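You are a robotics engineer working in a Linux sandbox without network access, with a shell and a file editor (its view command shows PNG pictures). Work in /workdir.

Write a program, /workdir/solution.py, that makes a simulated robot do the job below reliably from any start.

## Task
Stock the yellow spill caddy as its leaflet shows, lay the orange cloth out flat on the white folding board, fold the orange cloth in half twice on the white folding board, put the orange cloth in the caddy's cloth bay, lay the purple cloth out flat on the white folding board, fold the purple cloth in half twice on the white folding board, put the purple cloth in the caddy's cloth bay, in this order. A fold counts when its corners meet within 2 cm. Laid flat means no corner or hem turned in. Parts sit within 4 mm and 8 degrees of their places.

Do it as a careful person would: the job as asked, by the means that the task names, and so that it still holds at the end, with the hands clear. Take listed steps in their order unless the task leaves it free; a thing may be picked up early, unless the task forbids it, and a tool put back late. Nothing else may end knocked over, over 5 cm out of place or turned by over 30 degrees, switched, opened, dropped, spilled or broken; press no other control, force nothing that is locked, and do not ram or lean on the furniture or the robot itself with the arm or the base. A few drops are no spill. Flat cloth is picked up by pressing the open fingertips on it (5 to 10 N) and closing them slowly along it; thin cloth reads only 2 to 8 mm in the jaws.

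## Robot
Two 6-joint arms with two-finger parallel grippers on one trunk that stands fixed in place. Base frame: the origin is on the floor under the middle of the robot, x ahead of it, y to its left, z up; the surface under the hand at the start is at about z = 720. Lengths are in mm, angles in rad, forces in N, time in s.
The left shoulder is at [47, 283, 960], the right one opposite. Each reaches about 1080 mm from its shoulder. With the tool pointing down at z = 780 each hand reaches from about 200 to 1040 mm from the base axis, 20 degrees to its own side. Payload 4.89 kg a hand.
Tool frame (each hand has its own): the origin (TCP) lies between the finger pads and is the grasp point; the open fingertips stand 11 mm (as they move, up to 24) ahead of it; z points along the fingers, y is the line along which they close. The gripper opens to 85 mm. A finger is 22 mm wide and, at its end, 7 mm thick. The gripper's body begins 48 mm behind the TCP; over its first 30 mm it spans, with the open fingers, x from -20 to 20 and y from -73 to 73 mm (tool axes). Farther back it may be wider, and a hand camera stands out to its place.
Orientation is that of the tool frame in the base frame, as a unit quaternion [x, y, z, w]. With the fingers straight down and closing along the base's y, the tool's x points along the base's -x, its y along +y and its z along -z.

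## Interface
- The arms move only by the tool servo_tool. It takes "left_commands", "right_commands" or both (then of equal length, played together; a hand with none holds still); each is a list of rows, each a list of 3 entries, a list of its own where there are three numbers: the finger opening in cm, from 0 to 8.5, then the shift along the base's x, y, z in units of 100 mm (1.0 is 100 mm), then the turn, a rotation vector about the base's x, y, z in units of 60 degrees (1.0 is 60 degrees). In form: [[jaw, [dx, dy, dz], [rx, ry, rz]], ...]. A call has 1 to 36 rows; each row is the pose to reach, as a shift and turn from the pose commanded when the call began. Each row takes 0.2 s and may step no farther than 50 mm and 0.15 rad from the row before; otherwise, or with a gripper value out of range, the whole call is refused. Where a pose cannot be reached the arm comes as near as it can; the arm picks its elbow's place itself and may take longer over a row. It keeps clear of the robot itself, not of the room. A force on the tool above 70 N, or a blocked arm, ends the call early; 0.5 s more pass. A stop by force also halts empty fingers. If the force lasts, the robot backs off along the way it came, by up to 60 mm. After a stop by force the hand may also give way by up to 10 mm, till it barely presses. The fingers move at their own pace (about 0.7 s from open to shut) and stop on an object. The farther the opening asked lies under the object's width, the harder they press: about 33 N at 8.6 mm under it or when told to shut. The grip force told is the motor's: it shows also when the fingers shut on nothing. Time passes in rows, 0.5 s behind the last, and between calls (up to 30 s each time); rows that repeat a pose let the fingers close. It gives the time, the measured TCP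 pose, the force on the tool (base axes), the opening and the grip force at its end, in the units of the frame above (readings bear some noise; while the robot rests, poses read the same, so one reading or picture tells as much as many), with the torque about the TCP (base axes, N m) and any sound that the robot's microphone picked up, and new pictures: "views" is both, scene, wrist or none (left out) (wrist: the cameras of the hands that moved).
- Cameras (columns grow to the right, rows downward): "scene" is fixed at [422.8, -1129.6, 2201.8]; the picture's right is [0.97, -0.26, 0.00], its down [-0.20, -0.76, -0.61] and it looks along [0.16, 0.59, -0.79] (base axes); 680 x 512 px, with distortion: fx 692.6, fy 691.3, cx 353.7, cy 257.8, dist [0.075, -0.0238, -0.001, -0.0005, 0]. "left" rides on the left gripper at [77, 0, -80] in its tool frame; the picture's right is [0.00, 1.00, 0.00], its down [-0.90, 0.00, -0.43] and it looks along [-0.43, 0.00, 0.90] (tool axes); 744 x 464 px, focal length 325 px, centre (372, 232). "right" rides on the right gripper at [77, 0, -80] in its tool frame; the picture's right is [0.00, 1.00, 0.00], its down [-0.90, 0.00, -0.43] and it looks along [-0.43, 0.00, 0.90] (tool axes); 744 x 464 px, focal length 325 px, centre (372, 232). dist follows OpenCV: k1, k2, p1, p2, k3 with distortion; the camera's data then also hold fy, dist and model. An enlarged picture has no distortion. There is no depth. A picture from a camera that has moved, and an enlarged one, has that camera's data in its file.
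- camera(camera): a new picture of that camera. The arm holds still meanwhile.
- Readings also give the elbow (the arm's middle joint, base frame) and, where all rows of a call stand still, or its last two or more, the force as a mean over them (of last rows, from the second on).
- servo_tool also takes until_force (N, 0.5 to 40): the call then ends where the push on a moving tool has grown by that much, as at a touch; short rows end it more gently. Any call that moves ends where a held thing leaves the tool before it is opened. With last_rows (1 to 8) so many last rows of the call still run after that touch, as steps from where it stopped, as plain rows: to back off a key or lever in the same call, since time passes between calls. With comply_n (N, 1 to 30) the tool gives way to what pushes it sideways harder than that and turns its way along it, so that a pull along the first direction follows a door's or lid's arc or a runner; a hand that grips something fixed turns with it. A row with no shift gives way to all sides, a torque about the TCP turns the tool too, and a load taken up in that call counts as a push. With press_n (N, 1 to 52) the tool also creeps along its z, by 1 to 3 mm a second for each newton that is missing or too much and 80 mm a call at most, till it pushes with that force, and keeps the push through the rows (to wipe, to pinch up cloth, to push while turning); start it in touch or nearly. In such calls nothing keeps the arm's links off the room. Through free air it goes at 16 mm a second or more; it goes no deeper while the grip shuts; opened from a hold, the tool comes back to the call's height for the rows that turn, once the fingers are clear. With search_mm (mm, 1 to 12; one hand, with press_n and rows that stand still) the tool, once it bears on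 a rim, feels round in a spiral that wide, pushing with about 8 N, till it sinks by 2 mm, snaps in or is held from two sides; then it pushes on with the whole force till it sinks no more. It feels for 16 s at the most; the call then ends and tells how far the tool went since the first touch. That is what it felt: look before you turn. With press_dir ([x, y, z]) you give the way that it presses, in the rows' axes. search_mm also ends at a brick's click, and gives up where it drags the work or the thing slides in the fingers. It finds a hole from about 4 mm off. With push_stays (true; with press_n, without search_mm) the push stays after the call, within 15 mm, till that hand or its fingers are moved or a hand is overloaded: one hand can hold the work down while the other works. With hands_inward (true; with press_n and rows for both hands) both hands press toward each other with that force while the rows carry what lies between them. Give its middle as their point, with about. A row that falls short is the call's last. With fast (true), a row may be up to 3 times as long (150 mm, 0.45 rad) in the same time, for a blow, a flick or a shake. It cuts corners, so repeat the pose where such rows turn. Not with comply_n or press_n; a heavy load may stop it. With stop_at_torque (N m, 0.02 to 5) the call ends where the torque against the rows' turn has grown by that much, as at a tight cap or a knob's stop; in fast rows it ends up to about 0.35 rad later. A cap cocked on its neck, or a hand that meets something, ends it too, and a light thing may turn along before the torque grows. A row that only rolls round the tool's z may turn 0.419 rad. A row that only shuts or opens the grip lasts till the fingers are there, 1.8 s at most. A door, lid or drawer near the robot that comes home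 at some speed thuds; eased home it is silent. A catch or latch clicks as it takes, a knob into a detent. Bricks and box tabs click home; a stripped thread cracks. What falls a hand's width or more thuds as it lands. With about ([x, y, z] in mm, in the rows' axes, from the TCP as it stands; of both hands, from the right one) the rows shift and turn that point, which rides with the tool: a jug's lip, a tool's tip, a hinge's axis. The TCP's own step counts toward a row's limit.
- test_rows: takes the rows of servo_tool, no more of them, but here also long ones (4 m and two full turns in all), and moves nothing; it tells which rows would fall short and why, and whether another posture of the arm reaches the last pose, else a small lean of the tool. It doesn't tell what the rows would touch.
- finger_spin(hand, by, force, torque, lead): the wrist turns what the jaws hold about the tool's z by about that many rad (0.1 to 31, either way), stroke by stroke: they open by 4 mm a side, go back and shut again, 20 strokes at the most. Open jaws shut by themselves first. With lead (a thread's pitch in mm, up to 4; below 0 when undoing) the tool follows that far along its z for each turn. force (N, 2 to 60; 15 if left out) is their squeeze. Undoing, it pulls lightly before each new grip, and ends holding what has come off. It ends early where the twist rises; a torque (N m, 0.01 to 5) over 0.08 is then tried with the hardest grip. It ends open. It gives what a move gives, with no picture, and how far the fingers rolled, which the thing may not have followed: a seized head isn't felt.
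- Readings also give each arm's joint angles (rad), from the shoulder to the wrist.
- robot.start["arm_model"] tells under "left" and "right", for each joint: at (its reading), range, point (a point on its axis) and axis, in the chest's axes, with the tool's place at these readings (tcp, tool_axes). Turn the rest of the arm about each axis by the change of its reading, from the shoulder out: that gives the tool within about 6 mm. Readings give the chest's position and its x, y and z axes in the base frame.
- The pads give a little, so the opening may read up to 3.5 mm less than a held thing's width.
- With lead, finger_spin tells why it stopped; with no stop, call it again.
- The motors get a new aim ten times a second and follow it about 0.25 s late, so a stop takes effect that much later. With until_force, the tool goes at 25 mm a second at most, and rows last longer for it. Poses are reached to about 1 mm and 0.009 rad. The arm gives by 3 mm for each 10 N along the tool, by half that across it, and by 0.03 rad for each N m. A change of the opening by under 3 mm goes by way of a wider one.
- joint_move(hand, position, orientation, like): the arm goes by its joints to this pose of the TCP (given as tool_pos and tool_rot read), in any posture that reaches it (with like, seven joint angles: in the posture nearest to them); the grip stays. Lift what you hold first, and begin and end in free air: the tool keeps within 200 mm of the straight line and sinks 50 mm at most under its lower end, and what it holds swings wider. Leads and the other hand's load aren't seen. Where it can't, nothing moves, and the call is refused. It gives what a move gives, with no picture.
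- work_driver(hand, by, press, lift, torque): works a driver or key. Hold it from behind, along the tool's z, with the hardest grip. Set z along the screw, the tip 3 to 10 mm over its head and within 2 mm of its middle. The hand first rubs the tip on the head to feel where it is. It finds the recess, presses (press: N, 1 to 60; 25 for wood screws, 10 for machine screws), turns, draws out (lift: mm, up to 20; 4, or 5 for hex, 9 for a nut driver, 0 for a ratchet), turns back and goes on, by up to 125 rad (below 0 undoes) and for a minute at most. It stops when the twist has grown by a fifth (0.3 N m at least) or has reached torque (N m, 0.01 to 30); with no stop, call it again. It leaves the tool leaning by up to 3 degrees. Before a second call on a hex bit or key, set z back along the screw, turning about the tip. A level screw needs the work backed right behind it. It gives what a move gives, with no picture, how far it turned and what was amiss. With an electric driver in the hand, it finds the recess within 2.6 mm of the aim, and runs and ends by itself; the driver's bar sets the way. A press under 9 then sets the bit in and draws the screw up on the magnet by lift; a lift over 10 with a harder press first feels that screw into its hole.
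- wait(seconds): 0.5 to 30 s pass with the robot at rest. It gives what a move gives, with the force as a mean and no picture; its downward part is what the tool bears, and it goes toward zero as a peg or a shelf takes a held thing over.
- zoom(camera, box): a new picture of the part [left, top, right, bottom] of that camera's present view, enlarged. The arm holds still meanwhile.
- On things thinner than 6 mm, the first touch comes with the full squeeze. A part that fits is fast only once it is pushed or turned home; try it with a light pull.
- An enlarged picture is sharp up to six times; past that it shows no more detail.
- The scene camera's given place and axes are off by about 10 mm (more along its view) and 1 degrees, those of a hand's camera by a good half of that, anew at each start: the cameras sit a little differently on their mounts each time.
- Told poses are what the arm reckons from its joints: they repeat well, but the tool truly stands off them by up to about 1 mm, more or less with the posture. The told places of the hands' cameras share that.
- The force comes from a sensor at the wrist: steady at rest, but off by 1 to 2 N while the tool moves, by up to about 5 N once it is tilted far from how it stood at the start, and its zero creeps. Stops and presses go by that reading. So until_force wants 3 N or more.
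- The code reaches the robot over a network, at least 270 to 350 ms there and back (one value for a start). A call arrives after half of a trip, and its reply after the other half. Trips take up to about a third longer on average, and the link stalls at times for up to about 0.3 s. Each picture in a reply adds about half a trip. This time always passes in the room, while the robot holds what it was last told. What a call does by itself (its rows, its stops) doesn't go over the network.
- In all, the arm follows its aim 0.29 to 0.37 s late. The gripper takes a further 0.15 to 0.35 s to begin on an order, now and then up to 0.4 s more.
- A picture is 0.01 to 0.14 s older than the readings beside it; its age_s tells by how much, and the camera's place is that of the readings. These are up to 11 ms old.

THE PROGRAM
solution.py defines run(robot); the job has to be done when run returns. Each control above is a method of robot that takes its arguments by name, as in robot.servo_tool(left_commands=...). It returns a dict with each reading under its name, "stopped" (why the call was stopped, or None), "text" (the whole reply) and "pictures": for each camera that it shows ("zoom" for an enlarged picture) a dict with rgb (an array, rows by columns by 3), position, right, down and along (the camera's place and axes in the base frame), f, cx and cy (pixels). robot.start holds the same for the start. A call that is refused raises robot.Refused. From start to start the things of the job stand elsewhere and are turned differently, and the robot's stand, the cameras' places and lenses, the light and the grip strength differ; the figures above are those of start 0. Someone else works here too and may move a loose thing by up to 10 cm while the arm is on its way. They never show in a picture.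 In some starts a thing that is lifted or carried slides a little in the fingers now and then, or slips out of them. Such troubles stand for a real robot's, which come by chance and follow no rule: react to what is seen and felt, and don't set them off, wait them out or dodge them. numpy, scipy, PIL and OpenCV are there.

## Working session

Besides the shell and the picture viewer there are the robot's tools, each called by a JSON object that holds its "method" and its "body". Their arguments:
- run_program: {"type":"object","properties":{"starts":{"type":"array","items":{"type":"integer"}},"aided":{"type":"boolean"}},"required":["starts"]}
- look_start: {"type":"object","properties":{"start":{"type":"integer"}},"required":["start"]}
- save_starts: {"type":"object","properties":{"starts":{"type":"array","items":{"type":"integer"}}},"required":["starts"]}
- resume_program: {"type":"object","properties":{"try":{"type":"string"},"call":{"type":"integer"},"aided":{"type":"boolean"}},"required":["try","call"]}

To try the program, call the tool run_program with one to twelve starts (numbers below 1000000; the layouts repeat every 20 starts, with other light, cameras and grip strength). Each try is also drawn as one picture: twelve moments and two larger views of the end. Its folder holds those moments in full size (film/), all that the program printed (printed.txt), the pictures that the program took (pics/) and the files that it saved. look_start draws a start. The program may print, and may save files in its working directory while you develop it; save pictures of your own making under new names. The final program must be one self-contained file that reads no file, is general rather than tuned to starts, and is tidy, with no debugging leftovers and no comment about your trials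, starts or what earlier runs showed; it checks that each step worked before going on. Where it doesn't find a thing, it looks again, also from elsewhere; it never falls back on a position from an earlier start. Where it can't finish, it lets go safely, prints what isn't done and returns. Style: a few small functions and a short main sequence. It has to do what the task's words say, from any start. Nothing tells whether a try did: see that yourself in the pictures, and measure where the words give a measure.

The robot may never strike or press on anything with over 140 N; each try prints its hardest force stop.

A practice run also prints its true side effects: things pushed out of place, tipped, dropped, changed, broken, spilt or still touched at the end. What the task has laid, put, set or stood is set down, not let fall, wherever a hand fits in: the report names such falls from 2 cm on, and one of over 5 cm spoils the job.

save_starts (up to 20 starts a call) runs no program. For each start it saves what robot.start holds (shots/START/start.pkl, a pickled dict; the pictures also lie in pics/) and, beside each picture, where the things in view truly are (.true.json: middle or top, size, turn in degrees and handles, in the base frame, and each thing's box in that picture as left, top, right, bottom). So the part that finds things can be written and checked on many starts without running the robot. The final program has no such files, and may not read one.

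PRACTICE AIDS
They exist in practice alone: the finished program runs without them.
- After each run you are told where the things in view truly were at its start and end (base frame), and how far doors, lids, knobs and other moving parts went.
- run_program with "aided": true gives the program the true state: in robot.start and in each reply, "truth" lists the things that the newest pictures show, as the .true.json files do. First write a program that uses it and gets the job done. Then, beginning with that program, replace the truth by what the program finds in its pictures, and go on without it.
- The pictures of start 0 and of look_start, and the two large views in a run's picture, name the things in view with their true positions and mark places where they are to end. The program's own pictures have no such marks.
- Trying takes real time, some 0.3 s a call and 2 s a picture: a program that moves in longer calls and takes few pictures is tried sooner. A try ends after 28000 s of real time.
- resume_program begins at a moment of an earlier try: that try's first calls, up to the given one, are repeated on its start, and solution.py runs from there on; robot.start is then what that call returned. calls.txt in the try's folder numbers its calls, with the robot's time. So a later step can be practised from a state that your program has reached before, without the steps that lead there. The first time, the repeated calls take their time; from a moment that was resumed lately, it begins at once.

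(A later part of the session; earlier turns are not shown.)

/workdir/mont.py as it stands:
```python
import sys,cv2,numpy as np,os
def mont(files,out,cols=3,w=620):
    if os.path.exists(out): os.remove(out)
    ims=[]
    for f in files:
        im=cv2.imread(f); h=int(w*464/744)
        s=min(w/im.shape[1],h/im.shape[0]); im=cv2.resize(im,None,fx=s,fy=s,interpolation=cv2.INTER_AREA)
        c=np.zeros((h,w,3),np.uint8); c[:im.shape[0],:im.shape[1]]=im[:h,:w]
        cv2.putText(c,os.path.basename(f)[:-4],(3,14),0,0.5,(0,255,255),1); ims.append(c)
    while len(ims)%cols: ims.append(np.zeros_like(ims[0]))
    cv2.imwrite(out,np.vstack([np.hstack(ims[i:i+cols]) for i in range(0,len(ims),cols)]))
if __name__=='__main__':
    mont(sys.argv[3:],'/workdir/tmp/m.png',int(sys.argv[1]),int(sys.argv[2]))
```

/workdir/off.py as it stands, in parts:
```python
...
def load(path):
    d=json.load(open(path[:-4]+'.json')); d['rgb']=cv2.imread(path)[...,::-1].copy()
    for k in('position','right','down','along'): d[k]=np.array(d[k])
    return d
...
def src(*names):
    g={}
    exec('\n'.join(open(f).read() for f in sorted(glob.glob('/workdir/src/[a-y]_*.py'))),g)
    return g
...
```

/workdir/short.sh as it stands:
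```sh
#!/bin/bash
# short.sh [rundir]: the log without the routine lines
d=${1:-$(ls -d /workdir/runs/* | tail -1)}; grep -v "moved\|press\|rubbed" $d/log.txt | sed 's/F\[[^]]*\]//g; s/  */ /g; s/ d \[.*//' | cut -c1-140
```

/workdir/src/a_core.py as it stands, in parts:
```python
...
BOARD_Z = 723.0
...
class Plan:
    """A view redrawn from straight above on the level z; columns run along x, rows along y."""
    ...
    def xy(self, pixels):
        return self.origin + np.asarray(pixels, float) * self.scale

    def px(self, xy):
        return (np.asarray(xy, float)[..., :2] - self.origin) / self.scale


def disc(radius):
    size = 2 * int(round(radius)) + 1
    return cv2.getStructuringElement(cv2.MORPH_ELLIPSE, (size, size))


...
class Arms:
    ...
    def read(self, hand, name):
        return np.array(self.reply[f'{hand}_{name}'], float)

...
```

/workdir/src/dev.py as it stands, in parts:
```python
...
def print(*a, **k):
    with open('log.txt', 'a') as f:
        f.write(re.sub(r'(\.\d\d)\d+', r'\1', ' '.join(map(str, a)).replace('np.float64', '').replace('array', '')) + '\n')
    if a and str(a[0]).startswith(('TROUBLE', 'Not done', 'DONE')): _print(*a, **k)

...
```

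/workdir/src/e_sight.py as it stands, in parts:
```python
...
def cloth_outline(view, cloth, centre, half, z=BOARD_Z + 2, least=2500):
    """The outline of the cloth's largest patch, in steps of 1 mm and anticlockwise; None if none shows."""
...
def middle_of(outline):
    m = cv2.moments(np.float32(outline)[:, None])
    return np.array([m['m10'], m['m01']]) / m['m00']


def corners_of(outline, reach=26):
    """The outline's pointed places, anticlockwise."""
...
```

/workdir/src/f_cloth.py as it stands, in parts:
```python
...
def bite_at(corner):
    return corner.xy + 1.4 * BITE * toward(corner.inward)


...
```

```bash
cd /workdir; cat src/d_stock.py; cat smoke.py tmp/script.py; ls runs | tail -30; tail -22 solution.py
```

```text
# ---------------------------------------------------------------- stocking the caddy

# How a tube lies: the middle of its cap's top, and the bearing and rise of its axis toward the cap.
Lie = namedtuple('Lie', 'top bearing rise')
# How the hand holds a tube: its lean from the axis, and the TCP's place under the top and beside the axis.
Grip = namedtuple('Grip', 'lean depth aside')
# The caddy, and where the other tubes stand (None if that is not known).
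Scene = namedtuple('Scene', 'caddy others')


def hand_pose(lie, grip):
    frame = spin(lie.bearing) * Rot.from_euler('y', 90 - lie.rise, degrees=True)
    return lie.top + frame.apply([-grip.aside, 0, -grip.depth]), frame * ori(0, grip.lean)


def in_hole(tube, hole, yaw, lift=0.0):
    return Lie(at(hole, BAY_Z + tube.height + lift), yaw, 90)


def ground(points, scene, margin=2.0):
    """Height of whatever is under these points."""
    offset = points[..., :2] - scene.caddy.centre
    along, across = offset @ toward(scene.caddy.yaw), offset @ toward(scene.caddy.yaw - 90)
    z = np.where((np.abs(along) < CADDY_HALF[0] + margin) & (np.abs(across) < CADDY_HALF[1] + margin), CADDY_TOP, TABLE_Z)
    z = np.where((np.abs(along) < BAY_HALF[0] - margin) & (np.abs(across - BAY_ROW) < BAY_HALF[1] - margin), BAY_Z, z)
    for tube, xy in scene.others.items():
        if xy is not None:
            z = np.where(np.linalg.norm(points[..., :2] - xy, axis=-1) < tube.radius + margin + 2, BAY_Z + tube.height, z)
    return z


def clearance(pos, rot, jaw, scene):
    """The least height of the hand over what is under it."""
    tip, half = tip_length(jaw), jaw / 2
    finger = [(11, half, tip), (11, half + 7, tip), (11, half + 13, tip - 7), (11, half + 13, tip - 38),
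              (14, half + 33, tip - 46), (18, 70, -65), (38, 20, -100)]
    edge = np.vstack([np.linspace(a, b, 5) for a, b in zip(finger, finger[1:])])
    boxes = [(x, y, z) for x, z in ((70, -95), (88, -83), (98, -104), (-52, -83), (-52, -121)) for y in (-20, 0, 20)]
    points = pos + rot.apply(np.vstack([edge * [x, y, 1] for x in (-1, -0.5, 0, 0.5, 1) for y in (-1, 1)] + [boxes]))
    return (points[:, 2] - ground(points, scene)).min()


def locate_caddy(arms):
    for spot, yaw in (([820, -420], -80), ([820, -420], 0), ([780, -520], -40), ([800, -250], -30)):
        view = look_at(arms, 'right', at(spot, CADDY_TOP), 350, yaw, -12)
        caddy = find_caddy(view, Caddy(np.array(spot, float), 0.0))
        if caddy is not None:
            return caddy
    raise Failed('the caddy was not found')


def survey(arms, tube, caddy):
    """Looks over the tubes and the caddy; gives the scene and where this tube seems to stand."""
    spot = np.array([800, -240])
    view = look_at(arms, 'right', at(spot, 780), 320, -90, -5)
    caddy = find_caddy(view, caddy, 6) or locate_caddy(arms)
    turn = TUBES.index(tube)
    others = {other: caddy.place(other.hole, HOLE_ROW) for other in TUBES[:turn]}
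    others.update({other: find_tube(view, other, spot, 300) for other in TUBES[turn:]})
    print('   survey', caddy, round(DEBUG['caddy'], 2), list(others.values())[turn:])
    return Scene(caddy, others), others.pop(tube)


def inspect(arms, tube, xy, foot):
    """The tube's top and its label's bearing, if a close look shows it upright at this place; else None."""
    view = look_at(arms, 'right', at(xy, foot + tube.height - 20), 220, -60, 10)
    seen = find_tube(view, tube, xy, 15, foot)
    print('   inspect', seen, round(DEBUG['tube'][0][0], 2))
    if seen is None or np.linalg.norm(seen - xy) > 4.5:
        return None
    return at(seen, foot + tube.height), find_label(view, tube, seen, foot)


def search_tube(arms, tube, near):
    """Finds how the tube lies or stands, looking at this place first and then all over the table."""
    for spot in (near, [800, -280], [700, -500], [920, -500], [700, -100], [900, -100]):
        views = [look_at(arms, 'right', at(spot, TABLE_Z) + 25 * at(toward(yaw), 0), 330, yaw, -8) for yaw in (-70, 30)]
        score, guess = fit_tube(views, tube, np.array(spot), 170)
        print('   search', spot, round(score, 2), guess)
        if score < 0.3:
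            continue
        views = [look_at(arms, 'right', at(guess, 750), 250, yaw, 8) for yaw in (55, -5, -65)]
        score, guess = fit_tube(views, tube, guess, 25)
        print('   closer', round(score, 2), guess)
        if score > 0.5:
            guess[4] = 90 if guess[4] > 82 else 0 if abs(guess[4]) < 4 else guess[4]
            foot, axis = tube_ends(tube, guess[None])
            return Lie((foot + tube.height * axis)[0], *guess[3:])
    raise Failed(f'the {tube.name} was not found')


def close_on(arms, tube, pos, rot, jaw, careful=False):
    """Comes down on the tube with open fingers and grips it."""
    arms.go({'right': [(pos + 45 * UP, rot, jaw)]}, step=30)
    if arms.go({'right': (pos, rot, jaw)}, step=22, hold=1, **({'until_force': 10} if careful else {})):
        raise Failed(f'the fingers met something at the {tube.name}')
    arms.go({'right': (pos, rot, 0)}, hold=1)
    show(arms, '   gripped')
    if abs(arms.width('right') + 1 - 2 * tube.radius) > 3:
        raise Failed(f'the {tube.name} was not gripped')


def grip_upright(arms, tube, top, label, scene):
    """Grips a standing tube by its cap; gives the grip and the yaw in the hole that best sets the label."""
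    row, jaw = scene.caddy.yaw, 2 * tube.radius + 18
    hole, turn = scene.caddy.place(tube.hole, HOLE_ROW), wrap(row + 180 - label)
    options = []
    for yaw in range(-70, 71, 5):
        hole_yaw = row + np.clip(wrap(yaw - row) + turn, -35, 35)
        grips = (Grip(lean, 8, 0) for lean in range(0, 45, 4))
        grip = next((g for g in grips if all(in_reach('right', *hand_pose(lie, g)) for lie in (
            Lie(top + [6, 0, 112], yaw, 90), in_hole(tube, hole + [6, 0], hole_yaw, 108)))), None)
        if grip is not None:
            tight = max(0, 3 - clearance(*hand_pose(Lie(top, yaw, 90), grip), jaw, scene))
            options.append((abs(wrap(yaw + turn - hole_yaw)) + 0.5 * grip.lean + 0.1 * abs(yaw) + 10 * tight, yaw, hole_yaw, grip))
    if not options:
        raise Failed(f'the {tube.name} or its hole is out of reach')
    _, yaw, hole_yaw, grip = min(options)
    arms.go({'right': (at(top, max(top[2] + 50, SAFE_Z - 15)), ori(yaw, grip.lean), jaw + 12)}, hold=1)
    xy = find_tube(arms.look('right'), tube, top, 8, top[2] - tube.height)
    if xy is None:
        raise Failed(f'the {tube.name} is no longer there')
    print('   upright', xy, 'label', round(wrap(label - 270)), 'yaws', yaw, round(hole_yaw), grip, round(min(options)[0]))
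    close_on(arms, tube, *hand_pose(Lie(at(xy, top[2]), yaw, 90), grip), jaw)
    return grip, hole_yaw


def roll_clear(arms, tube, lie, scene):
    """Rolls a lying tube away from the wall beside it with the shut fingertips."""
    middle = lie.top - tube.height / 2 * (spin(lie.bearing) * Rot.from_euler('y', -lie.rise, degrees=True)).apply([1, 0, 0])
    away = min((lie.bearing + 90, lie.bearing - 90), key=lambda a: ground(
        middle[:2] + np.arange(tube.radius, tube.radius + 60)[:, None] * toward(a), scene, 0).mean())
    rot = ori(wrap(away, 180))
    starts = [middle + at(back * toward(away), tube.radius + 22) for back in range(-7, 10)]
    start = max(starts, key=lambda pos: min(0, clearance(pos, rot, 0, scene)))
    arms.go({'right': [(at(start, SAFE_Z), rot, 0), (start + 14 * UP, rot, 0)]})
    arms.go({'right': (start - 6 * UP, rot, 0)}, step=3, until_force=3)
    show(arms, '   rolling')
    end = arms.pos['right'] + at(45 * toward(away), -0.5)
    arms.go({'right': [(end, rot, 0)]}, step=7)
    arms.go({'right': (at(end, SAFE_Z), rot, 85)})


def grip_fallen(arms, tube, lie, scene):
    """Grips a lying tube, if it can then be stood up by its cap and else by its middle; None if it is boxed in."""
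    jaw, options = min(85, 2 * tube.radius + 16), []
    for tilt, turn, aside, shift in product((-45, -30, -15, 0, 15, 30), (0, -8, 8), range(0, 19, 2), (0, -5, 5)):
        lean = 90 - lie.rise + tilt
        for depth in (10,) if lean <= 50 else (tube.height / 2, 15, tube.height - 15):
            grip, spot = Grip(lean, depth, aside), lie._replace(bearing=lie.bearing + turn)
            pos, rot = hand_pose(lie, grip)[0] + at(shift * toward(lie.bearing + 90), 0), hand_pose(spot, grip)[1]
            cost = (lean > 50) * (40 + abs(tilt)) + abs(lean - 40) / 4 + 3 * abs(turn) + aside + abs(shift) + abs(depth - 40) / 4
            options.append((cost, grip, pos, rot))
    for _, grip, pos, rot in sorted(options, key=lambda option: option[0]):
        if (grip.lean >= 0 and clearance(pos, rot, jaw, scene) > 0.5
                and in_reach('right', pos, rot) and in_reach('right', pos + 60 * UP, rot)):
            print('   fallen', lie, grip, pos)
            arms.go({'right': (at(pos, SAFE_Z + 15), rot, jaw)})
            close_on(arms, tube, pos, rot, jaw, careful=True)
            return grip
    return None


def lay_in_bay(arms, tube, grip, caddy):
    """Lays the held tube down in the empty bay, the cap toward the robot."""
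    bearing = min(caddy.yaw + 150, 160)
    top = at(caddy.place(-40, BAY_ROW) + tube.height / 2 * toward(bearing), BAY_Z + tube.radius)
    pos, rot = hand_pose(Lie(top, bearing, 0), grip)
    arms.go({'right': [(at(arms.pos['right'], SAFE_Z + 15), None, None), (at(pos, SAFE_Z + 15), rot, None),
                       (pos + 22 * UP, rot, None)]}, step=30)
    arms.go({'right': (pos - 6 * UP, rot, None)}, step=5, until_force=4)
    release(arms, tube)
    return top


def release(arms, tube):
    arms.go({'right': (None, None, 2 * tube.radius + 16)}, hold=2)
    arms.go({'right': (at(arms.pos['right'], max(SAFE_Z + 10, arms.pos['right'][2])), None, None)}, step=30)


def carry_to_hole(arms, tube, grip, yaw, scene):
    """Carries the held tube, low if the way is free, and sights its hole; gives the caddy and the hole."""
    caddy, start = scene.caddy, arms.pos['right']
    beside = caddy.place(tube.hole - 30, HOLE_ROW - 62)
    way = np.linspace(start[:2], beside, 60)
    free = grip.lean < 28 and grip.aside == 0 and all(
        xy is not None and np.linalg.norm(way - xy, axis=1).min() > tube.radius + other.radius + 14
        for other, xy in scene.others.items())
    pos, rot = hand_pose(in_hole(tube, beside, yaw, 46 if free else 108), grip)
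    arms.go({'right': [(at(start, max(pos[2], start[2] + 20)), None, None), (pos, rot, None)]}, step=30, hold=1)
    for _ in range(3):
        hole = find_hole(arms.look('right'), tube, caddy.place(tube.hole, HOLE_ROW))
        print('   hole', 'low' if free else 'high', caddy.place(tube.hole, HOLE_ROW), hole, round(DEBUG['hole'], 2))
        if hole is not None:
            return caddy, hole
        arms.go({'right': (at(arms.pos['right'], 960), None, None)})
        caddy = locate_caddy(arms)
        beside = caddy.place(tube.hole - 40, HOLE_ROW - 75)
        arms.go({'right': (*hand_pose(in_hole(tube, beside, yaw, 108), grip), None)}, hold=1)
    raise Failed(f'the hole for the {tube.name} was not found')


def push_home(arms, tube, grip, yaw, hole):
    """Lowers the held tube into its hole, feeling for it if the tube lands on the rim, and lets go."""
    seat, rot = hand_pose(in_hole(tube, hole, yaw), grip)
    arms.go({'right': [(at(seat, arms.pos['right'][2]), rot, None),
                       (at(seat, min(arms.pos['right'][2], seat[2] + 46)), rot, None)]}, step=25, hold=1)
    arms.go({'right': (seat - 10 * UP, rot, None)}, step=5, until_force=8)
    show(arms, '   down %.1f' % (arms.pos['right'][2] - seat[2]))
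    if arms.pos['right'][2] > seat[2] + 6:
        arms.go({'right': (None, None, None)}, hold=3, press_n=10, press_dir=[0, 0, -1], search_mm=7)
        show(arms, '   search %.1f' % (arms.pos['right'][2] - seat[2]))
    if arms.pos['right'][2] > seat[2] + 18:
        raise Failed(f'the {tube.name} did not go into its hole')
    release(arms, tube)


def set_label(arms, tube, hole, scene):
    """Checks that the tube stands in its hole, and turns it there till its label faces as on the leaflet."""
    for _ in range(5):
        found = inspect(arms, tube, hole, BAY_Z)
        if found is None:
            raise Failed(f'the {tube.name} is not in its hole')
        print('   label off', round(wrap(scene.caddy.yaw + 180 - found[1])), found[0][:2] - hole)
        if abs(wrap(scene.caddy.yaw + 180 - found[1])) < 6:
            return
        grip, yaw = grip_upright(arms, tube, *found, scene)
        arms.go({'right': (arms.pos['right'] + 3 * UP, ori(yaw, grip.lean), None)}, hold=1)
        arms.go({'right': (arms.pos['right'] - 8 * UP, None, None)}, step=4, until_force=6)
        release(arms, tube)


def put_down(arms, tube, grip, caddy):
    """Ends a failed attempt: a tube that is still held is stood in the bay, and the hand goes up."""
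    if grip is not None and grip.lean <= 50 and arms.jaw['right'] == 0 and arms.width('right') > 2 * tube.radius - 4:
        pos, rot = hand_pose(in_hole(tube, caddy.place(0, BAY_ROW), caddy.yaw), grip)
        high = max(arms.pos['right'][2], pos[2] + 108)
        arms.go({'right': [(at(arms.pos['right'], high), None, None), (at(pos, high), rot, None), (pos + 40 * UP, rot, None)]})
        arms.go({'right': (pos - 15 * UP, rot, None)}, step=5, until_force=5)
    release(arms, tube)


def stock_tube(arms, tube, caddy):
    """Brings one tube into its hole, from wherever it stands or has fallen; gives the caddy's pose."""
    last_seen = None
    for _ in range(9):
        grip = None
        try:
            scene, xy = survey(arms, tube, caddy)
            caddy, hole = scene.caddy, scene.caddy.place(tube.hole, HOLE_ROW)
            found = None if xy is None else inspect(arms, tube, xy, float(ground(xy, scene, 0)))
            if found is None:
                lie = search_tube(arms, tube, next(p[:2] for p in (last_seen, xy, caddy.centre) if p is not None))
                last_seen = lie.top
                found = inspect(arms, tube, lie.top[:2], lie.top[2] - tube.height) if lie.rise == 90 else None
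            if found is not None and np.linalg.norm(found[0][:2] - hole) < 5 and found[0][2] < BAY_Z + tube.height + 8:
                hole = found[0][:2]
            else:
                grip, yaw = grip_upright(arms, tube, *found, scene) if found else (grip_fallen(arms, tube, lie, scene), caddy.yaw)
                if grip is None:
                    roll_clear(arms, tube, lie, scene)
                    continue
                if grip.lean > 50:
                    last_seen = lay_in_bay(arms, tube, grip, caddy)
                    continue
                caddy, hole = carry_to_hole(arms, tube, grip, yaw, scene)
                push_home(arms, tube, grip, yaw, hole)
            set_label(arms, tube, hole, scene._replace(caddy=caddy))
            return caddy
        except Failed as trouble:
            print('TROUBLE', tube.name, trouble, arms.pos['right'], arms.reply['time'])
            last_seen = arms.pos['right']
            put_down(arms, tube, grip, caddy)
    raise Failed(f'the {tube.name} is not in its hole')


def stock_caddy(arms):
    caddy = locate_caddy(arms)
    for tube in TUBES:
        caddy = stock_tube(arms, tube, caddy)
    park(arms, 'right')
    return caddy
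"""Runs solution.py on a kinematic mock with a scripted cloth, to catch Python errors and bad rows."""
import os, sys, pickle, builtins, dis, types, numpy as np, cv2
from scipy.spatial.transform import Rotation as Rot
os.chdir('/workdir/tmp'); open('log.txt','w').close()
G={}; code=compile(open('/workdir/solution.py').read(),'solution.py','exec'); exec(code,G)
def names(c):
    for i in dis.get_instructions(c):
        if i.opname in('LOAD_GLOBAL',) and i.argval not in G and not hasattr(builtins,i.argval): print('UNDEFINED',i.argval,c.co_name)
    for k in c.co_consts:
        if isinstance(k,types.CodeType): names(k)
names(code)
class Mock:
    class Refused(Exception): pass
    def __init__(s):
        s.start=pickle.load(open('/workdir/shots/4/start.pkl','rb')); s.r={k:v for k,v in s.start.items() if k not in('pictures','truth')}; s.r['stopped']=None; s.r['text']=''; s.rows=0
    def servo_tool(s,**k):
        for h in('left','right'):
            C=k.get(h+'_commands')
            if not C: continue
            p0=np.array(s.r[h+'_tool_pos']); R0=Rot.from_quat(s.r[h+'_tool_rot']); p,R=p0,R0; assert len(C)<=36
            for j,d,w in C:
                q,Q=p0+np.array(d)*100,Rot.from_rotvec(np.array(w)*np.pi/3)*R0
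                assert np.linalg.norm(q-p)<=50 and (Q*R.inv()).magnitude()<=0.15 and 0<=j<=8.5,(h,q,p,(Q*R.inv()).magnitude(),j)
                st,roll=G['posture'](h,q,Q)
                if st>803 or abs(roll)>171: s.warn.add((h,sys._getframe(3).f_code.co_name,sys._getframe(4).f_code.co_name,'stretch' if st>803 else 'roll',tuple(np.int32(q//50*50).tolist())))
                p,R=q,Q
            s.r.update({h+'_tool_pos':p.tolist(),h+'_tool_rot':R.as_quat().tolist(),h+'_grip_width':max(2.4,j*10),h+'_finger_force':30*(j==0)})
        s.r['time']+=0.2*len(C or k['left_commands'])+0.9
        return dict(s.r)
    warn=set()
    def camera(s,camera,box=None):
        R=Rot.from_quat(s.r[camera+'_tool_rot']); pic=dict(s.start['pictures'][camera])
        pic.update(position=np.array(s.r[camera+'_tool_pos'])+R.apply([77,0,-80]),right=R.apply([0,1,0]),down=R.apply([-.903,0,-.43]),along=R.apply([-.43,0,.903]))
        return {'pictures':{camera:pic,'zoom':pic}}
    zoom=camera
def ring(P):
    P=np.array(P,float); return np.vstack([np.linspace(a,b,int(np.linalg.norm(b-a)),endpoint=False) for a,b in zip(P,np.roll(P,-1,0))])
def rect(c,a,b,yaw=0):
    u,v=G['toward'](yaw),G['toward'](yaw+90); return ring([np.array(c)+i*a/2*u+j*b/2*v for i,j in((-1,-1),(1,-1),(1,1),(-1,1))])
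exec(open('/workdir/tmp/script.py').read())
m=Mock(); G['run'](m); print('smoke ok',round(m.r['time']),sorted(m.warn))
seq=[rect([790,28],275,275),rect([785,30],138,277,-42),rect([745,0],138,138)]
G['find_cloth']=lambda *a: seq.pop(0)
G['corner_near']=lambda view,cloth,c,w: c
042_start1
042_start4
042_start6
043_start0
043_start1
043_start4
043_start6
044_start0
045_start0
046_start0
047_start0
048_start0
049_start0
050_start0
051_start0
052_start0
053_start21
053_start22
053_start23
053_start24
053_start25
053_start26
053_start27
053_start28
053_start29
053_start30
053_start31
053_start32
054_start0
055_start0
    return View(r['pictures'][hand if box is None else 'zoom'], self.mount[hand], self.gain[hand])
Arms.look = _peek

def verdict(tag):
    t = DEBUG.get('true')
    if t:
        c = np.array(t['own_corners']); d = np.linalg.norm(c[:, None] - c[None], axis=2)[np.triu_indices(4, 1)]
        print('==', tag, t['name'][:6], 'open', t['lies_open'], 'top', t['top_z'], np.sort(d).round().astype(int))

def peek(arms, tag, hand='left'):
    if DEBUG.get('cloth'):
        print('   peek', tag); arms.look(hand)

def run(robot):
    arms = Arms(robot); board = np.array([785., 30]); cloth = CLOTHS[0]; DEBUG['cloth'] = cloth.name
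    arms.mount['left'] = np.array([2.044, -3.601, -7.301, 0.178, -0.415, -0.419]); arms.gain['left'] = np.array([1.103, 1.229, 1.408])
    arms.mount['right'] = np.array([-1.105, 2.612, 16.958, -0.052, 0.579, -0.033]); arms.gain['right'] = np.array([1.321, 1.383, 1.505])
    o = find_cloth(arms, cloth, board); verdict('flat')
    fold_once(arms, cloth, o, board)
    o = find_cloth(arms, cloth, board); verdict('once'); is_folded(o, 280)
    fold_again(arms, cloth, o, board)
    o = find_cloth(arms, cloth, board); verdict('twice'); is_folded(o, 140)
```

```bash
cd /workdir; ./short.sh runs/055_start0; ./short.sh runs/054_start0; ls runs/055_start0 runs/055_start0/pics runs/055_start0/film; python3 - <<E
import json
t=json.load(open('shots/4/pics/000_scene.true.json')) if False else None
import glob
f=glob.glob('shots/4/**/*scene*.true.json',recursive=True)[0]
t=json.load(open(f))
for x in (t if isinstance(t,list) else t['things']):
    if 'cloth' in x['name'] or 'caddy' in x['name'] or 'board' in x['name']: print(x)
E
```

```text
 true [[928, 171, 732], [653, 161, 726], [658, -116, 729], [930, -106, 724]] open 0.99 top 734.0
== flat orange open 0.99 top 734.0 [272 275 277 277 385 394]
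 close look [655.4 162.5] [(([654.2, 158.9]), -48, 86, (0.7))]
 close look [ 659.7 -114.3] [(([ 660.5, -113.3]), 48, 92, (0.8))]
 pinched t=218.7 l [675 127 749] w1.9 g30; r [681 -82 749] w2.4 g32; 
 peek pinched
 true [[912, 178, 726], [651, 142, 737], [658, -104, 743], [917, -105, 724]] open 0.86 top 748.0
 peek hang
 true [[514, 233, 774], [505, 212, 1010], [508, -34, 1016], [530, -39, 778]] open 0.2 top 1016.0
 peek dragged
 true [[763, 156, 725], [906, 72, 844], [744, -110, 849], [645, -98, 728]] open 0.64 top 851.0
 true [[752, 161, 725], [830, 141, 797], [669, -41, 801], [650, -97, 728]] open 0.52 top 801.0
 close look [797.6 194.7] []
 true [[928, 171, 732], [653, 161, 726], [658, -116, 729], [930, -106, 724]] open 0.99 top 734.0
== flat orange open 0.99 top 734.0 [272 275 277 277 385 394]
 close look [655.4 162.5] [(([654.9, 157.5]), -46, 90, (0.9))]
 close look [ 659.7 -114.3] [(([ 660.3, -112.6]), 47, 93, (0.9))]
 pinched t=226.5 l [687 139 750] w2.4 g32; r [692 -93 752] w2.4 g33; 
 peek pinched
 true [[910, 176, 728], [660, 157, 724], [678, -114, 724], [917, -105, 724]] open 0.91 top 739.0
 peek hang
 true [[526, 250, 755], [531, 227, 948], [525, -47, 961], [527, -28, 744]] open 0.09 top 989.0
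 peek dragged
 true [[803, 193, 725], [923, 80, 796], [744, -128, 807], [631, -26, 728]] open 0.61 top 837.0
 true [[803, 193, 725], [877, 122, 744], [693, -82, 754], [631, -26, 728]] open 0.57 top 785.0
 close look [794.7 191.5] [(([802.5, 192.7]), -87, 77, (1.1))]
 true [[803, 193, 725], [877, 121, 744], [693, -82, 754], [631, -26, 728]] open 0.57 top 784.0
 close look [615.3 -7.8] [(([629.8, -24.7]), 3, 74, (1.8))]
 peek landed
 true [[806, 195, 725], [860, 143, 727], [683, -61, 725], [635, -28, 728]] open 0.5 top 747.0
 true [[805, 196, 724], [861, 144, 726], [679, -58, 726], [634, -26, 728]] open 0.52 top 743.0
== once orange open 0.52 top 743.0 [ 55 76 272 280 284 284]
 folded? 280 0.93 [133.3 134.3 278. 284.3] 9.2
 close look [634.3 -23.6] [(([634.6, -25.2]), 4, 89, (0.6))]
 close look [ 734.9 -112.6] [(([ 733.9, -116.8]), 92, 85, (3.1))]
 pinched t=281.5 l [676 -4 750] w3.2 g26; r [751 -73 752] w2.7 g32; 
 peek pinched
 true [[794, 176, 724], [850, 122, 726], [683, -70, 724], [661, -17, 724]] open 0.44 top 750.0
 peek hang
 true [[539, 111, 752], [531, 46, 751], [498, 12, 938], [517, 58, 944]] open 0.09 top 979.0
 peek dragged
 true [[717, 108, 730], [722, 45, 729], [822, 14, 800], [842, 59, 808]] open 0.28 top 844.0
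 true [[717, 108, 730], [722, 45, 729], [795, 13, 743], [808, 58, 756]] open 0.28 top 790.0
 close look [695. 64.7] [(([715.4, 105.3]), -51, 89, (0.2))]
 close look [695. -64.7] []
 peek landed
 true [[707, 107, 734], [718, 45, 729], [764, 31, 730], [765, 91, 726]] open 0.26 top 758.0
 true [[694, 105, 727], [708, 46, 728], [739, 33, 731], [721, 91, 734]] open 0.27 top 755.0
== twice orange open 0.27 top 755.0 [31 34 47 61 61 85]
 folded? 140 0.95 [133.5 137.7 138.7 144.8] 10.2
runs/055_start0:
calls.txt
film
film.png
log.txt
pics
printed.txt
solution.py

runs/055_start0/film:
00_201s.png
01_201s.png
02_212s.png
03_212s.png
04_212s.png
05_224s.png
06_224s.png
07_236s.png
08_236s.png
09_236s.png
10_237s.png
11_237s.png

runs/055_start0/pics:
131_zoom.json
131_zoom.png
133_left.json
133_left.png
134_zoom.json
134_zoom.png
137_left.json
137_left.png
138_right.json
138_right.png
144_left.json
144_left.png
147_left.json
147_left.png
149_left.json
149_left.png
152_left.json
152_left.png
153_right.json
153_right.png
{'name': 'spill caddy', 'centre': [891.0, -396.0, 735.0], 'size': [244.0, 330.0, 30.0], 'yaw': -88.0, 'tilt': 0, 'foot_top_z': [720.0, 750.0], 'box': [372, 306, 575, 466]}
{'name': 'orange cloth', 'centre': [704.0, 321.0, 736.0], 'corners': [[648.0, 230.0, 724.0], [787.0, 245.0, 747.0], [769.0, 388.0, 724.0], [621.0, 398.0, 721.0]], 'top_z': 778.0, 'own_corners': [[745.0, 402.0, 721.0], [621.0, 398.0, 721.0], [648.0, 230.0, 724.0], [787.0, 245.0, 747.0]], 'lies_open': 0.34, 'box': [283, 154, 345, 202]}
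{'name': 'white folding board', 'top': [785.0, 30.0, 723.0], 'size': [360.0, 360.0], 'yaw': -90.0}
{'name': "caddy's cloth bay", 'top': [890.0, -365.0, 724.0], 'size': [172.0, 320.0], 'yaw': -88.0}
{'name': 'purple cloth', 'centre': [919.0, 318.0, 733.0], 'corners': [[864.0, 229.0, 721.0], [1009.0, 255.0, 721.0], [970.0, 419.0, 726.0], [866.0, 414.0, 721.0]], 'top_z': 766.0, 'own_corners': [[958.0, 425.0, 732.0], [866.0, 414.0, 721.0], [864.0, 229.0, 721.0], [1009.0, 255.0, 721.0]], 'lies_open': 0.34, 'box': [356, 144, 414, 189]}
```

View /workdir/runs/055_start0/film.png

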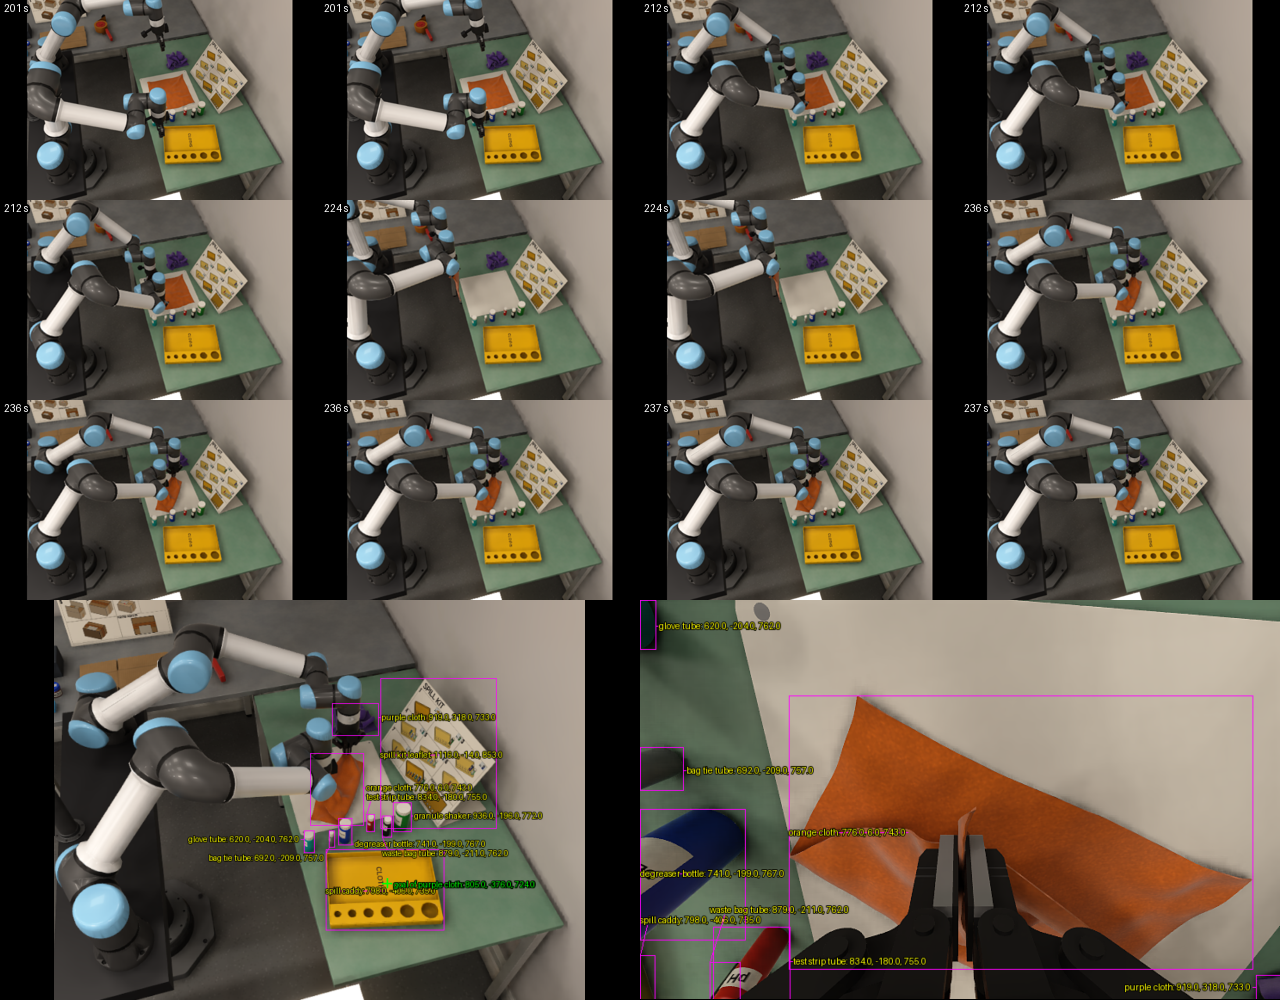

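```bash
cd /workdir; python3 mont.py 3 620 runs/055_start0/pics/134_zoom.png runs/055_start0/pics/144_left.png runs/055_start0/pics/147_left.png runs/055_start0/pics/149_left.png runs/055_start0/pics/152_left.png runs/055_start0/pics/153_right.png; cat runs/055_start0/calls.txt | tail -30 | cut -c1-200
```

```text
94 181.4 s camera
95 182.8 s servo_tool
96 184.4 s servo_tool
97 187.4 s servo_tool
98 189.1 s servo_tool
99 189.4 s camera
100 189.9 s camera
101 195.8 s servo_tool
102 201.0 s servo_tool
103 201.3 s camera
104 202.0 s zoom
105 203.6 s servo_tool
106 204.0 s camera
107 204.7 s zoom
108 206.2 s servo_tool
109 209.6 s servo_tool
110 209.9 s camera
111 210.5 s camera
112 212.5 s servo_tool
113 214.1 s servo_tool
114 217.1 s servo_tool
115 218.7 s servo_tool
116 219.1 s camera
117 224.1 s servo_tool
118 224.5 s camera
119 232.7 s servo_tool
120 233.1 s camera
121 236.1 s servo_tool
122 236.4 s camera
123 237.1 s camera
```

```bash
cd /workdir; cat tmp/zooms.py; python3 tmp/zooms.py 053 7 200 0 21 22 23 25 26 27 29 31; python3 - <<E
import json,glob
for s in range(20):
    f=glob.glob(f'shots/{s}/**/*scene*.true.json',recursive=True)
    if not f: continue
    t=json.load(open(f[0]))
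    print(s,[[ [int(v) for v in c[:2]] for c in x['own_corners']] for x in (t if isinstance(t,list) else t['things']) if 'own_corners' in x])
E
```

```text
import sys,glob,os,cv2,numpy as np
run,n,w=sys.argv[1],int(sys.argv[2]),int(sys.argv[3]); first=int(sys.argv[4]); rows=[]
for s in sys.argv[5:]:
    fs=sorted(glob.glob(f'/workdir/runs/{run}_start{s}/pics/*zoom.png'))[first:first+n]
    ims=[cv2.resize(cv2.imread(f),(w,w*464//744),interpolation=cv2.INTER_AREA) for f in fs]
    for im,f in zip(ims,fs): cv2.putText(im,s+':'+os.path.basename(f)[:3],(2,12),0,0.4,(0,255,255),1)
    ims+=[np.zeros((w*464//744,w,3),np.uint8)]*(n-len(ims)); rows.append(np.hstack(ims))
cv2.imwrite('/workdir/tmp/m.png',np.vstack(rows))
0 [[[745, 402], [621, 398], [648, 230], [787, 245]], [[958, 425], [866, 414], [864, 229], [1009, 255]]]
1 [[[745, 402], [621, 398], [648, 230], [787, 245]], [[958, 425], [866, 414], [864, 229], [1009, 255]]]
2 [[[745, 402], [621, 398], [648, 230], [787, 245]], [[958, 425], [866, 414], [864, 229], [1009, 255]]]
3 [[[745, 402], [621, 398], [648, 230], [787, 245]], [[958, 425], [866, 414], [864, 229], [1009, 255]], [[-17, -804], [-15, -809], [-9, -808], [-4, -808]]]
4 [[[745, 402], [621, 398], [648, 230], [787, 245]], [[958, 425], [866, 414], [864, 229], [1009, 255]]]
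5 [[[745, 402], [621, 398], [648, 230], [787, 245]], [[958, 425], [866, 414], [864, 229], [1009, 255]]]
6 [[[745, 402], [621, 398], [648, 230], [787, 245]], [[958, 425], [866, 414], [864, 229], [1009, 255]]]
7 [[[745, 402], [621, 398], [648, 230], [787, 245]], [[958, 425], [866, 414], [864, 229], [1009, 255]]]
8 [[[745, 402], [621, 398], [648, 230], [787, 245]], [[958, 425], [866, 414], [864, 229], [1009, 255]]]
9 [[[745, 402], [621, 398], [648, 230], [787, 245]], [[958, 425], [866, 414], [864, 229], [1009, 255]]]
10 [[[745, 402], [621, 398], [648, 230], [787, 245]], [[958, 425], [866, 414], [864, 229], [1009, 255]]]
11 [[[745, 402], [621, 398], [648, 230], [787, 245]], [[958, 425], [866, 414], [864, 229], [1009, 255]]]
12 [[[745, 402], [621, 398], [648, 230], [787, 245]], [[958, 425], [866, 414], [864, 229], [1009, 255]]]
13 [[[745, 402], [621, 398], [648, 230], [787, 245]], [[958, 425], [866, 414], [864, 229], [1009, 255]]]
14 [[[745, 402], [621, 398], [648, 230], [787, 245]], [[958, 425], [866, 414], [864, 229], [1009, 255]]]
15 [[[745, 402], [621, 398], [648, 230], [787, 245]], [[958, 425], [866, 414], [864, 229], [1009, 255]]]
16 [[[745, 402], [621, 398], [648, 230], [787, 245]], [[958, 425], [866, 414], [864, 229], [1009, 255]]]
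17 [[[745, 402], [621, 398], [648, 230], [787, 245]], [[958, 425], [866, 414], [864, 229], [1009, 255]]]
18 [[[745, 402], [621, 398], [648, 230], [787, 245]], [[958, 425], [866, 414], [864, 229], [1009, 255]]]
19 [[[745, 402], [621, 398], [648, 230], [787, 245]], [[958, 425], [866, 414], [864, 229], [1009, 255]], [[-17, -804], [-15, -809], [-9, -808], [-4, -808]]]
```

View /workdir/tmp/m.png

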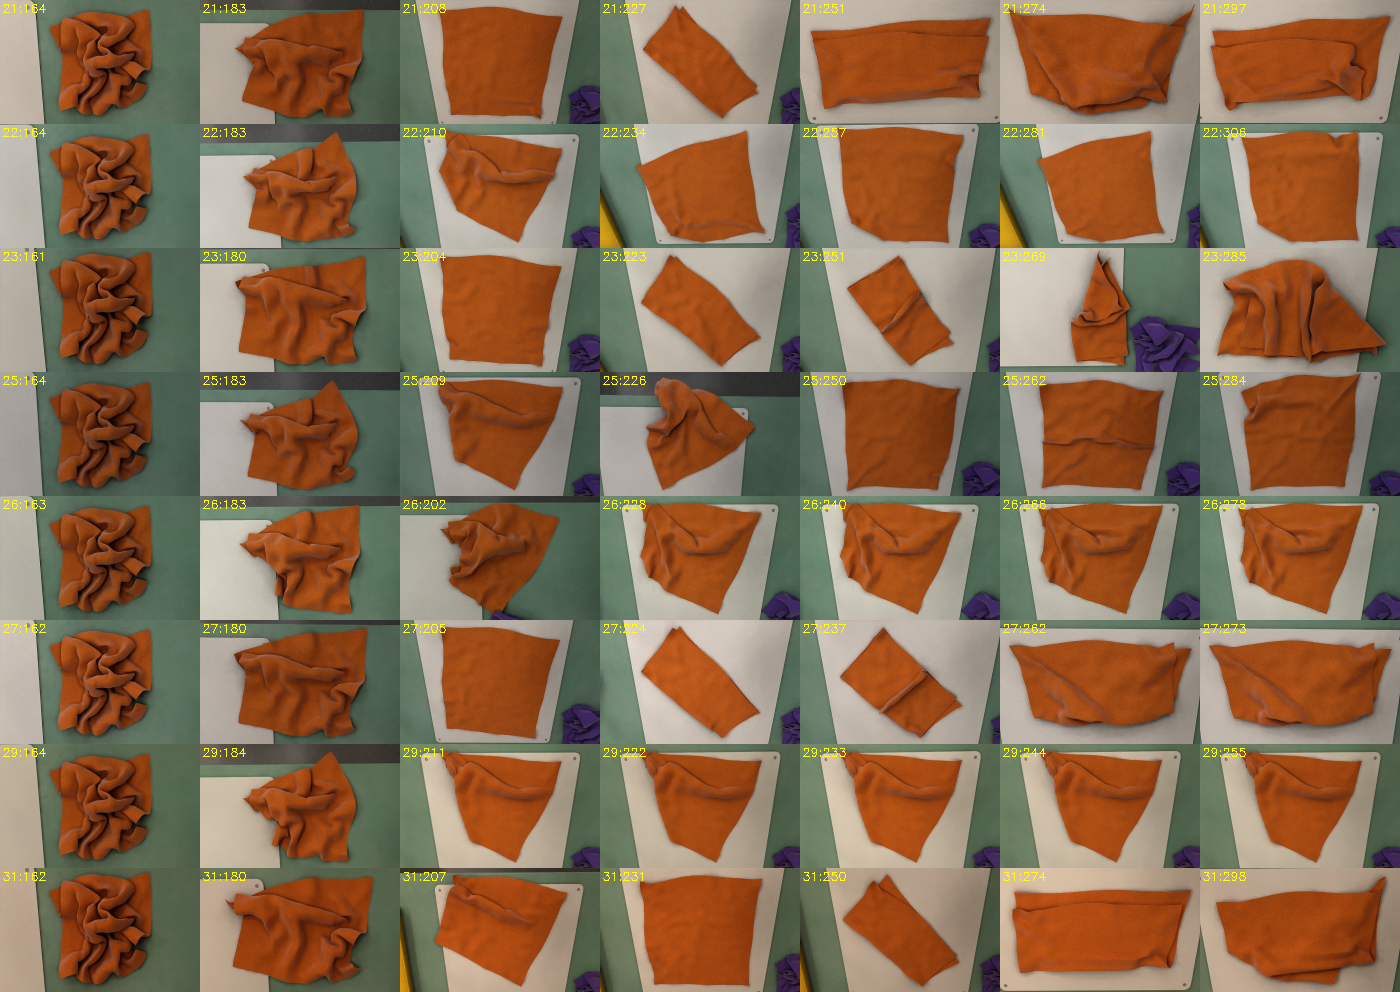

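```bash
cd /workdir; ls runs/053_start21/pics | head -8; ls runs/053_start21/pics | grep -c true; grep -n "CAL" -A0 runs/053_start21/log.txt; grep -n "true\|==" runs/053_start21/log.txt | head -12 | cut -c1-160; cat runs/053_start21/pics/164_zoom.json; cat lib1.py | head -30
```

```text
000_left.json
000_left.png
000_right.json
000_right.png
000_scene.json
000_scene.png
004_left.json
004_left.png
0
1:CAL [784.3  29. ] {'left': ([ 0.6,  0.5,  8.2,  0. , -0.1,  0.2]), 'right': ([ 3.2,  0.9, 10.7, -0.3,  0.1,  0.3])} {'left': ([1.1, 1.2, 1.3], dtype=float32), 'right': ([1.2, 1.3, 1.4], dtype=float32)}
52:      true [[745, 402, 721], [621, 398, 721], [648, 230, 724], [787, 245, 747]] open 0.34 top 778.0 d [124 197 165 170 227 142]
53:== seen 0 orange open 0.34 top 778.0 [124 142 165 170 197 227]
62:      true [[791, 392, 721], [579, 396, 721], [653, 135, 732], [762, 137, 724]] open 0.62 top 761.0 d [212 292 257 272 317 109]
63:== seen 0 orange open 0.62 top 761.0 [109 212 257 272 292 317]
77:      true [[941, 160, 724], [669, 178, 724], [654, -102, 731], [925, -109, 725]] open 0.98 top 733.0 d [273 389 269 280 385 271]
78:== seen 0 orange open 0.98 top 733.0 [269 271 273 280 385 389]
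84:      true [[924, 167, 724], [682, 170, 724], [681, -111, 730], [905, -111, 724]] open 0.85 top 763.0 d [242 369 279 281 359 224]
92:      true [[542, 187, 661], [517, 177, 660], [526, -101, 674], [541, -89, 664]] open 0.14 top 799.0 d [ 27 289 276 278 267  22]
95:      true [[848, 166, 729], [829, 161, 724], [648, -51, 733], [649, -34, 726]] open 0.49 top 746.0 d [ 20 295 282 279 265  18]
96:      true [[848, 166, 730], [829, 161, 725], [644, -41, 734], [646, -26, 725]] open 0.52 top 746.0 d [ 20 291 279 274 262  18]
97:== seen 1 orange open 0.52 top 746.0 [ 18  20 262 274 279 291]
112:      true [[769, 161, 731], [800, 163, 725], [802, -116, 735], [790, -119, 727]] open 0.51 top 749.0 d [ 32 279 281 279 282  15]
{"position": [669.7, 322.5, 1262.5], "right": [0.008, 1.0, -0.0006], "down": [0.9362, -0.0072, 0.3513], "along": [0.3513, -0.0033, -0.9363], "f": 1075.7, "cx": 385.3, "cy": 563.4, "age_s": 0.097}import numpy as np, cv2, time
from scipy.spatial.transform import Rotation as Rot
DOWN = Rot.from_quat([0, 1, 0, 0])
HANDS=('left','right')
def ori(yaw=0, tilt=0, tilt_dir=0):
    a = np.radians(tilt_dir)
    ax = np.array([np.sin(a), -np.cos(a), 0])
    return Rot.from_rotvec(ax*np.radians(tilt)) * Rot.from_euler('z', yaw, degrees=True) * DOWN
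def tip_len(jaw): return float(np.interp(jaw,[0,10,25,40,60,72,85],[23.7,24,23.7,22.3,18.5,15.2,10.7]))
def ceil(x): return max(1,int(np.ceil(x-1e-9)))
class Arms:
    def __init__(s, robot):
        s.r = robot; s.note(robot.start)
        s.jaw = {h: min(85,robot.start[h+'_grip_width']) for h in HANDS}
        for h in HANDS:
            if robot.start[h+'_finger_force']>8: s.jaw[h]=0
    def note(s,r):
        s.last=r
        s.pos = {h: np.array(r[h+'_tool_pos']) for h in HANDS}
        s.rot = {h: Rot.from_quat(r[h+'_tool_rot']) for h in HANDS}
        if 'reach' in r['text'] or 'clear' in r['text']: print('  !',[l for l in r['text'].split('\n') if 'reach' in l or 'clear' in l])
        return r
    def play(s, paths, **kw):
        """paths: hand -> list of (p,R,jaw)"""
        n=len(next(iter(paths.values())))
        for a in range(0,n,36):
            cmd={h+'_commands':[[j/10,((p-s.pos[h])/100).tolist(),((R*s.rot[h].inv()).as_rotvec()/np.radians(60)).tolist()] for p,R,j in P[a:a+36]] for h,P in paths.items()}
            r=s.note(s.r.servo_tool(**cmd,**kw))
            for h,P in paths.items(): s.jaw[h]=P[a:a+36][-1][2]
            if r['stopped']:
```

```bash
cd /workdir; cat > tmp/data.py <<'E'
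"""dataset of (view, true corners) for each find_cloth zoom in a run"""
import re,glob,json,os,numpy as np,cv2
G={}
exec(''.join(open(f).read() for f in sorted(glob.glob('/workdir/src/[a-y]_*.py')) if not f.endswith('dev.py')),G)
G['print']=lambda *a,**k:None
def nums(s): return np.array([float(x) for x in re.findall(r'-?\d+\.?\d*(?:e-?\d+)?',s.replace('float32',''))])
def load(d):
    L=open(d+'/log.txt').read().split('\n')
    cal=[l for l in L if l.startswith('CAL')]
    if not cal: return []
    v=nums(cal[0]); mount={'left':v[2:8],'right':v[8:14]}; gain={'left':v[14:17],'right':v[17:20]}
    zs=sorted(glob.glob(d+'/pics/*zoom.png'),key=lambda f:int(os.path.basename(f).split('_')[0])); out=[]; tr=None; seen=[]
    for l in L:
        if l.strip().startswith('true'): tr=(np.array(json.loads(l[l.index('[['):l.index(']]')+2])),float(l.split('open')[1].split()[0]))
        if l.startswith('== seen'): seen.append((tr,l))
    for f,(tr,l) in zip(zs,seen):
        p=json.load(open(f[:-4]+'.json')); p['rgb']=cv2.imread(f)[...,::-1].copy()
        n=int(os.path.basename(f).split('_')[0]); h='left' if glob.glob(d+'/pics/%03d_left.png'%(n-1)) else 'right'
        out.append(dict(f=f,view=G['View'](p,mount[h],gain[h]),true=tr[0],open=tr[1],cloth=G['CLOTHS']['purple' in l],tag=l))
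    return out
E
cat > tmp/feat.py <<'E'
import sys; sys.path.insert(0,'/workdir/tmp')
from data import *
globals().update(G)
import builtins
rows=[];tiles=[]
def creases(view,outline):
    plan=Plan(view,middle_of(outline),np.ptp(outline,axis=0).max()*0.75,BOARD_Z+2,1.0)
    shade=cv2.GaussianBlur(np.log(plan.rgb.max(axis=2)+0.03),(0,0),1.2)
    slope=np.hypot(*np.gradient(shade))
    inside=cv2.erode(cv2.fillPoly(np.zeros(shade.shape,np.uint8),[np.int32(plan.px(outline))],1),disc(5))
    return plan,slope*inside,inside
last=None
for d in sorted(glob.glob('/workdir/runs/053_start*')):
    for s in load(d):
        if last is not None and np.abs(last-s['true']).max()<2: continue
        last=s['true']
        o=cloth_outline(s['view'],s['cloth'],s['true'].mean(0)[:2],300)
        if o is None: continue
        plan,slope,inside=creases(s['view'],o)
        yy,xx=np.nonzero(inside); P=plan.xy(np.c_[xx,yy])
        for c in corners_of(o):
            dist=np.linalg.norm(s['true'][:,:2]-c.xy,axis=1); dd=np.sort(dist)
            m=np.linalg.norm(P-bite_at(c),axis=1)<28
            if m.sum()<50: continue
            e=slope[yy[m],xx[m]]
            rows.append((dd[0],dd[1],c.angle,c.blunt,np.percentile(e,95),np.percentile(e,50),s['open']))
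            M=cv2.getRotationMatrix2D(tuple(plan.px(bite_at(c))),c.inward-90,1); M[:,2]+=np.array([45,45])-plan.px(bite_at(c))
            tiles.append(cv2.warpAffine(plan.rgb,M,(90,90)))
R=np.array(rows); np.savez('/workdir/tmp/feat.npz',R=R,T=np.array(tiles))
builtins.print(len(R),(R[:,0]<12).sum())
E
python3 tmp/feat.py; python3 - <<'E'
import numpy as np,cv2
z=np.load('/workdir/tmp/feat.npz');R,T=z['R'],z['T']
sel=R[:,1]>40
R,T=R[sel],T[sel]
odd=np.abs(R[:,2]-85)/20+R[:,3]/3
for name,sc in (('odd',odd),('edge',R[:,4]),('odd+edge',odd+R[:,4]/0.02)):
    o=np.argsort(sc); print(name,[ (round(sc[o[k-1]],3),round((R[o[max(0,k-50):k],0]<12).mean(),2)) for k in range(50,len(o),50)])
o=np.argsort(odd+R[:,4]/0.02); o=o[np.linspace(0,len(o)*0.8,140).astype(int)]
ims=[]
for i in o:
    im=np.ascontiguousarray((T[i][...,::-1].clip(0,1)*255).astype(np.uint8)); cv2.putText(im,'%d %.0f %d'%(R[i,2],R[i,3],R[i,4]*1000),(1,86),0,0.36,(0,255,0) if R[i,0]<12 else (255,0,0),1); ims.append(im)
cv2.imwrite('/workdir/tmp/m.png',np.vstack([np.hstack(ims[k:k+14]) for k in range(0,140,14)]))
E
```

```text
567 396
odd [(np.float64(0.541), np.float64(0.78)), (np.float64(0.713), np.float64(0.84)), (np.float64(0.831), np.float64(0.84)), (np.float64(0.97), np.float64(0.78)), (np.float64(1.261), np.float64(0.76)), (np.float64(1.667), np.float64(0.7)), (np.float64(2.134), np.float64(0.4)), (np.float64(2.466), np.float64(0.32)), (np.float64(3.653), np.float64(0.44)), (np.float64(11.129), np.float64(0.88))]
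edge [(np.float64(0.013), np.float64(0.84)), (np.float64(0.015), np.float64(0.76)), (np.float64(0.018), np.float64(0.72)), (np.float64(0.023), np.float64(0.66)), (np.float64(0.031), np.float64(0.72)), (np.float64(0.042), np.float64(0.72)), (np.float64(0.065), np.float64(0.52)), (np.float64(0.094), np.float64(0.68)), (np.float64(0.175), np.float64(0.66)), (np.float64(0.298), np.float64(0.44))]
odd+edge [(np.float64(1.373), np.float64(0.86)), (np.float64(1.627), np.float64(0.82)), (np.float64(1.973), np.float64(0.84)), (np.float64(2.497), np.float64(0.68)), (np.float64(3.131), np.float64(0.64)), (np.float64(4.192), np.float64(0.62)), (np.float64(5.166), np.float64(0.52)), (np.float64(7.344), np.float64(0.46)), (np.float64(13.794), np.float64(0.7)), (np.float64(20.453), np.float64(0.6))]
```

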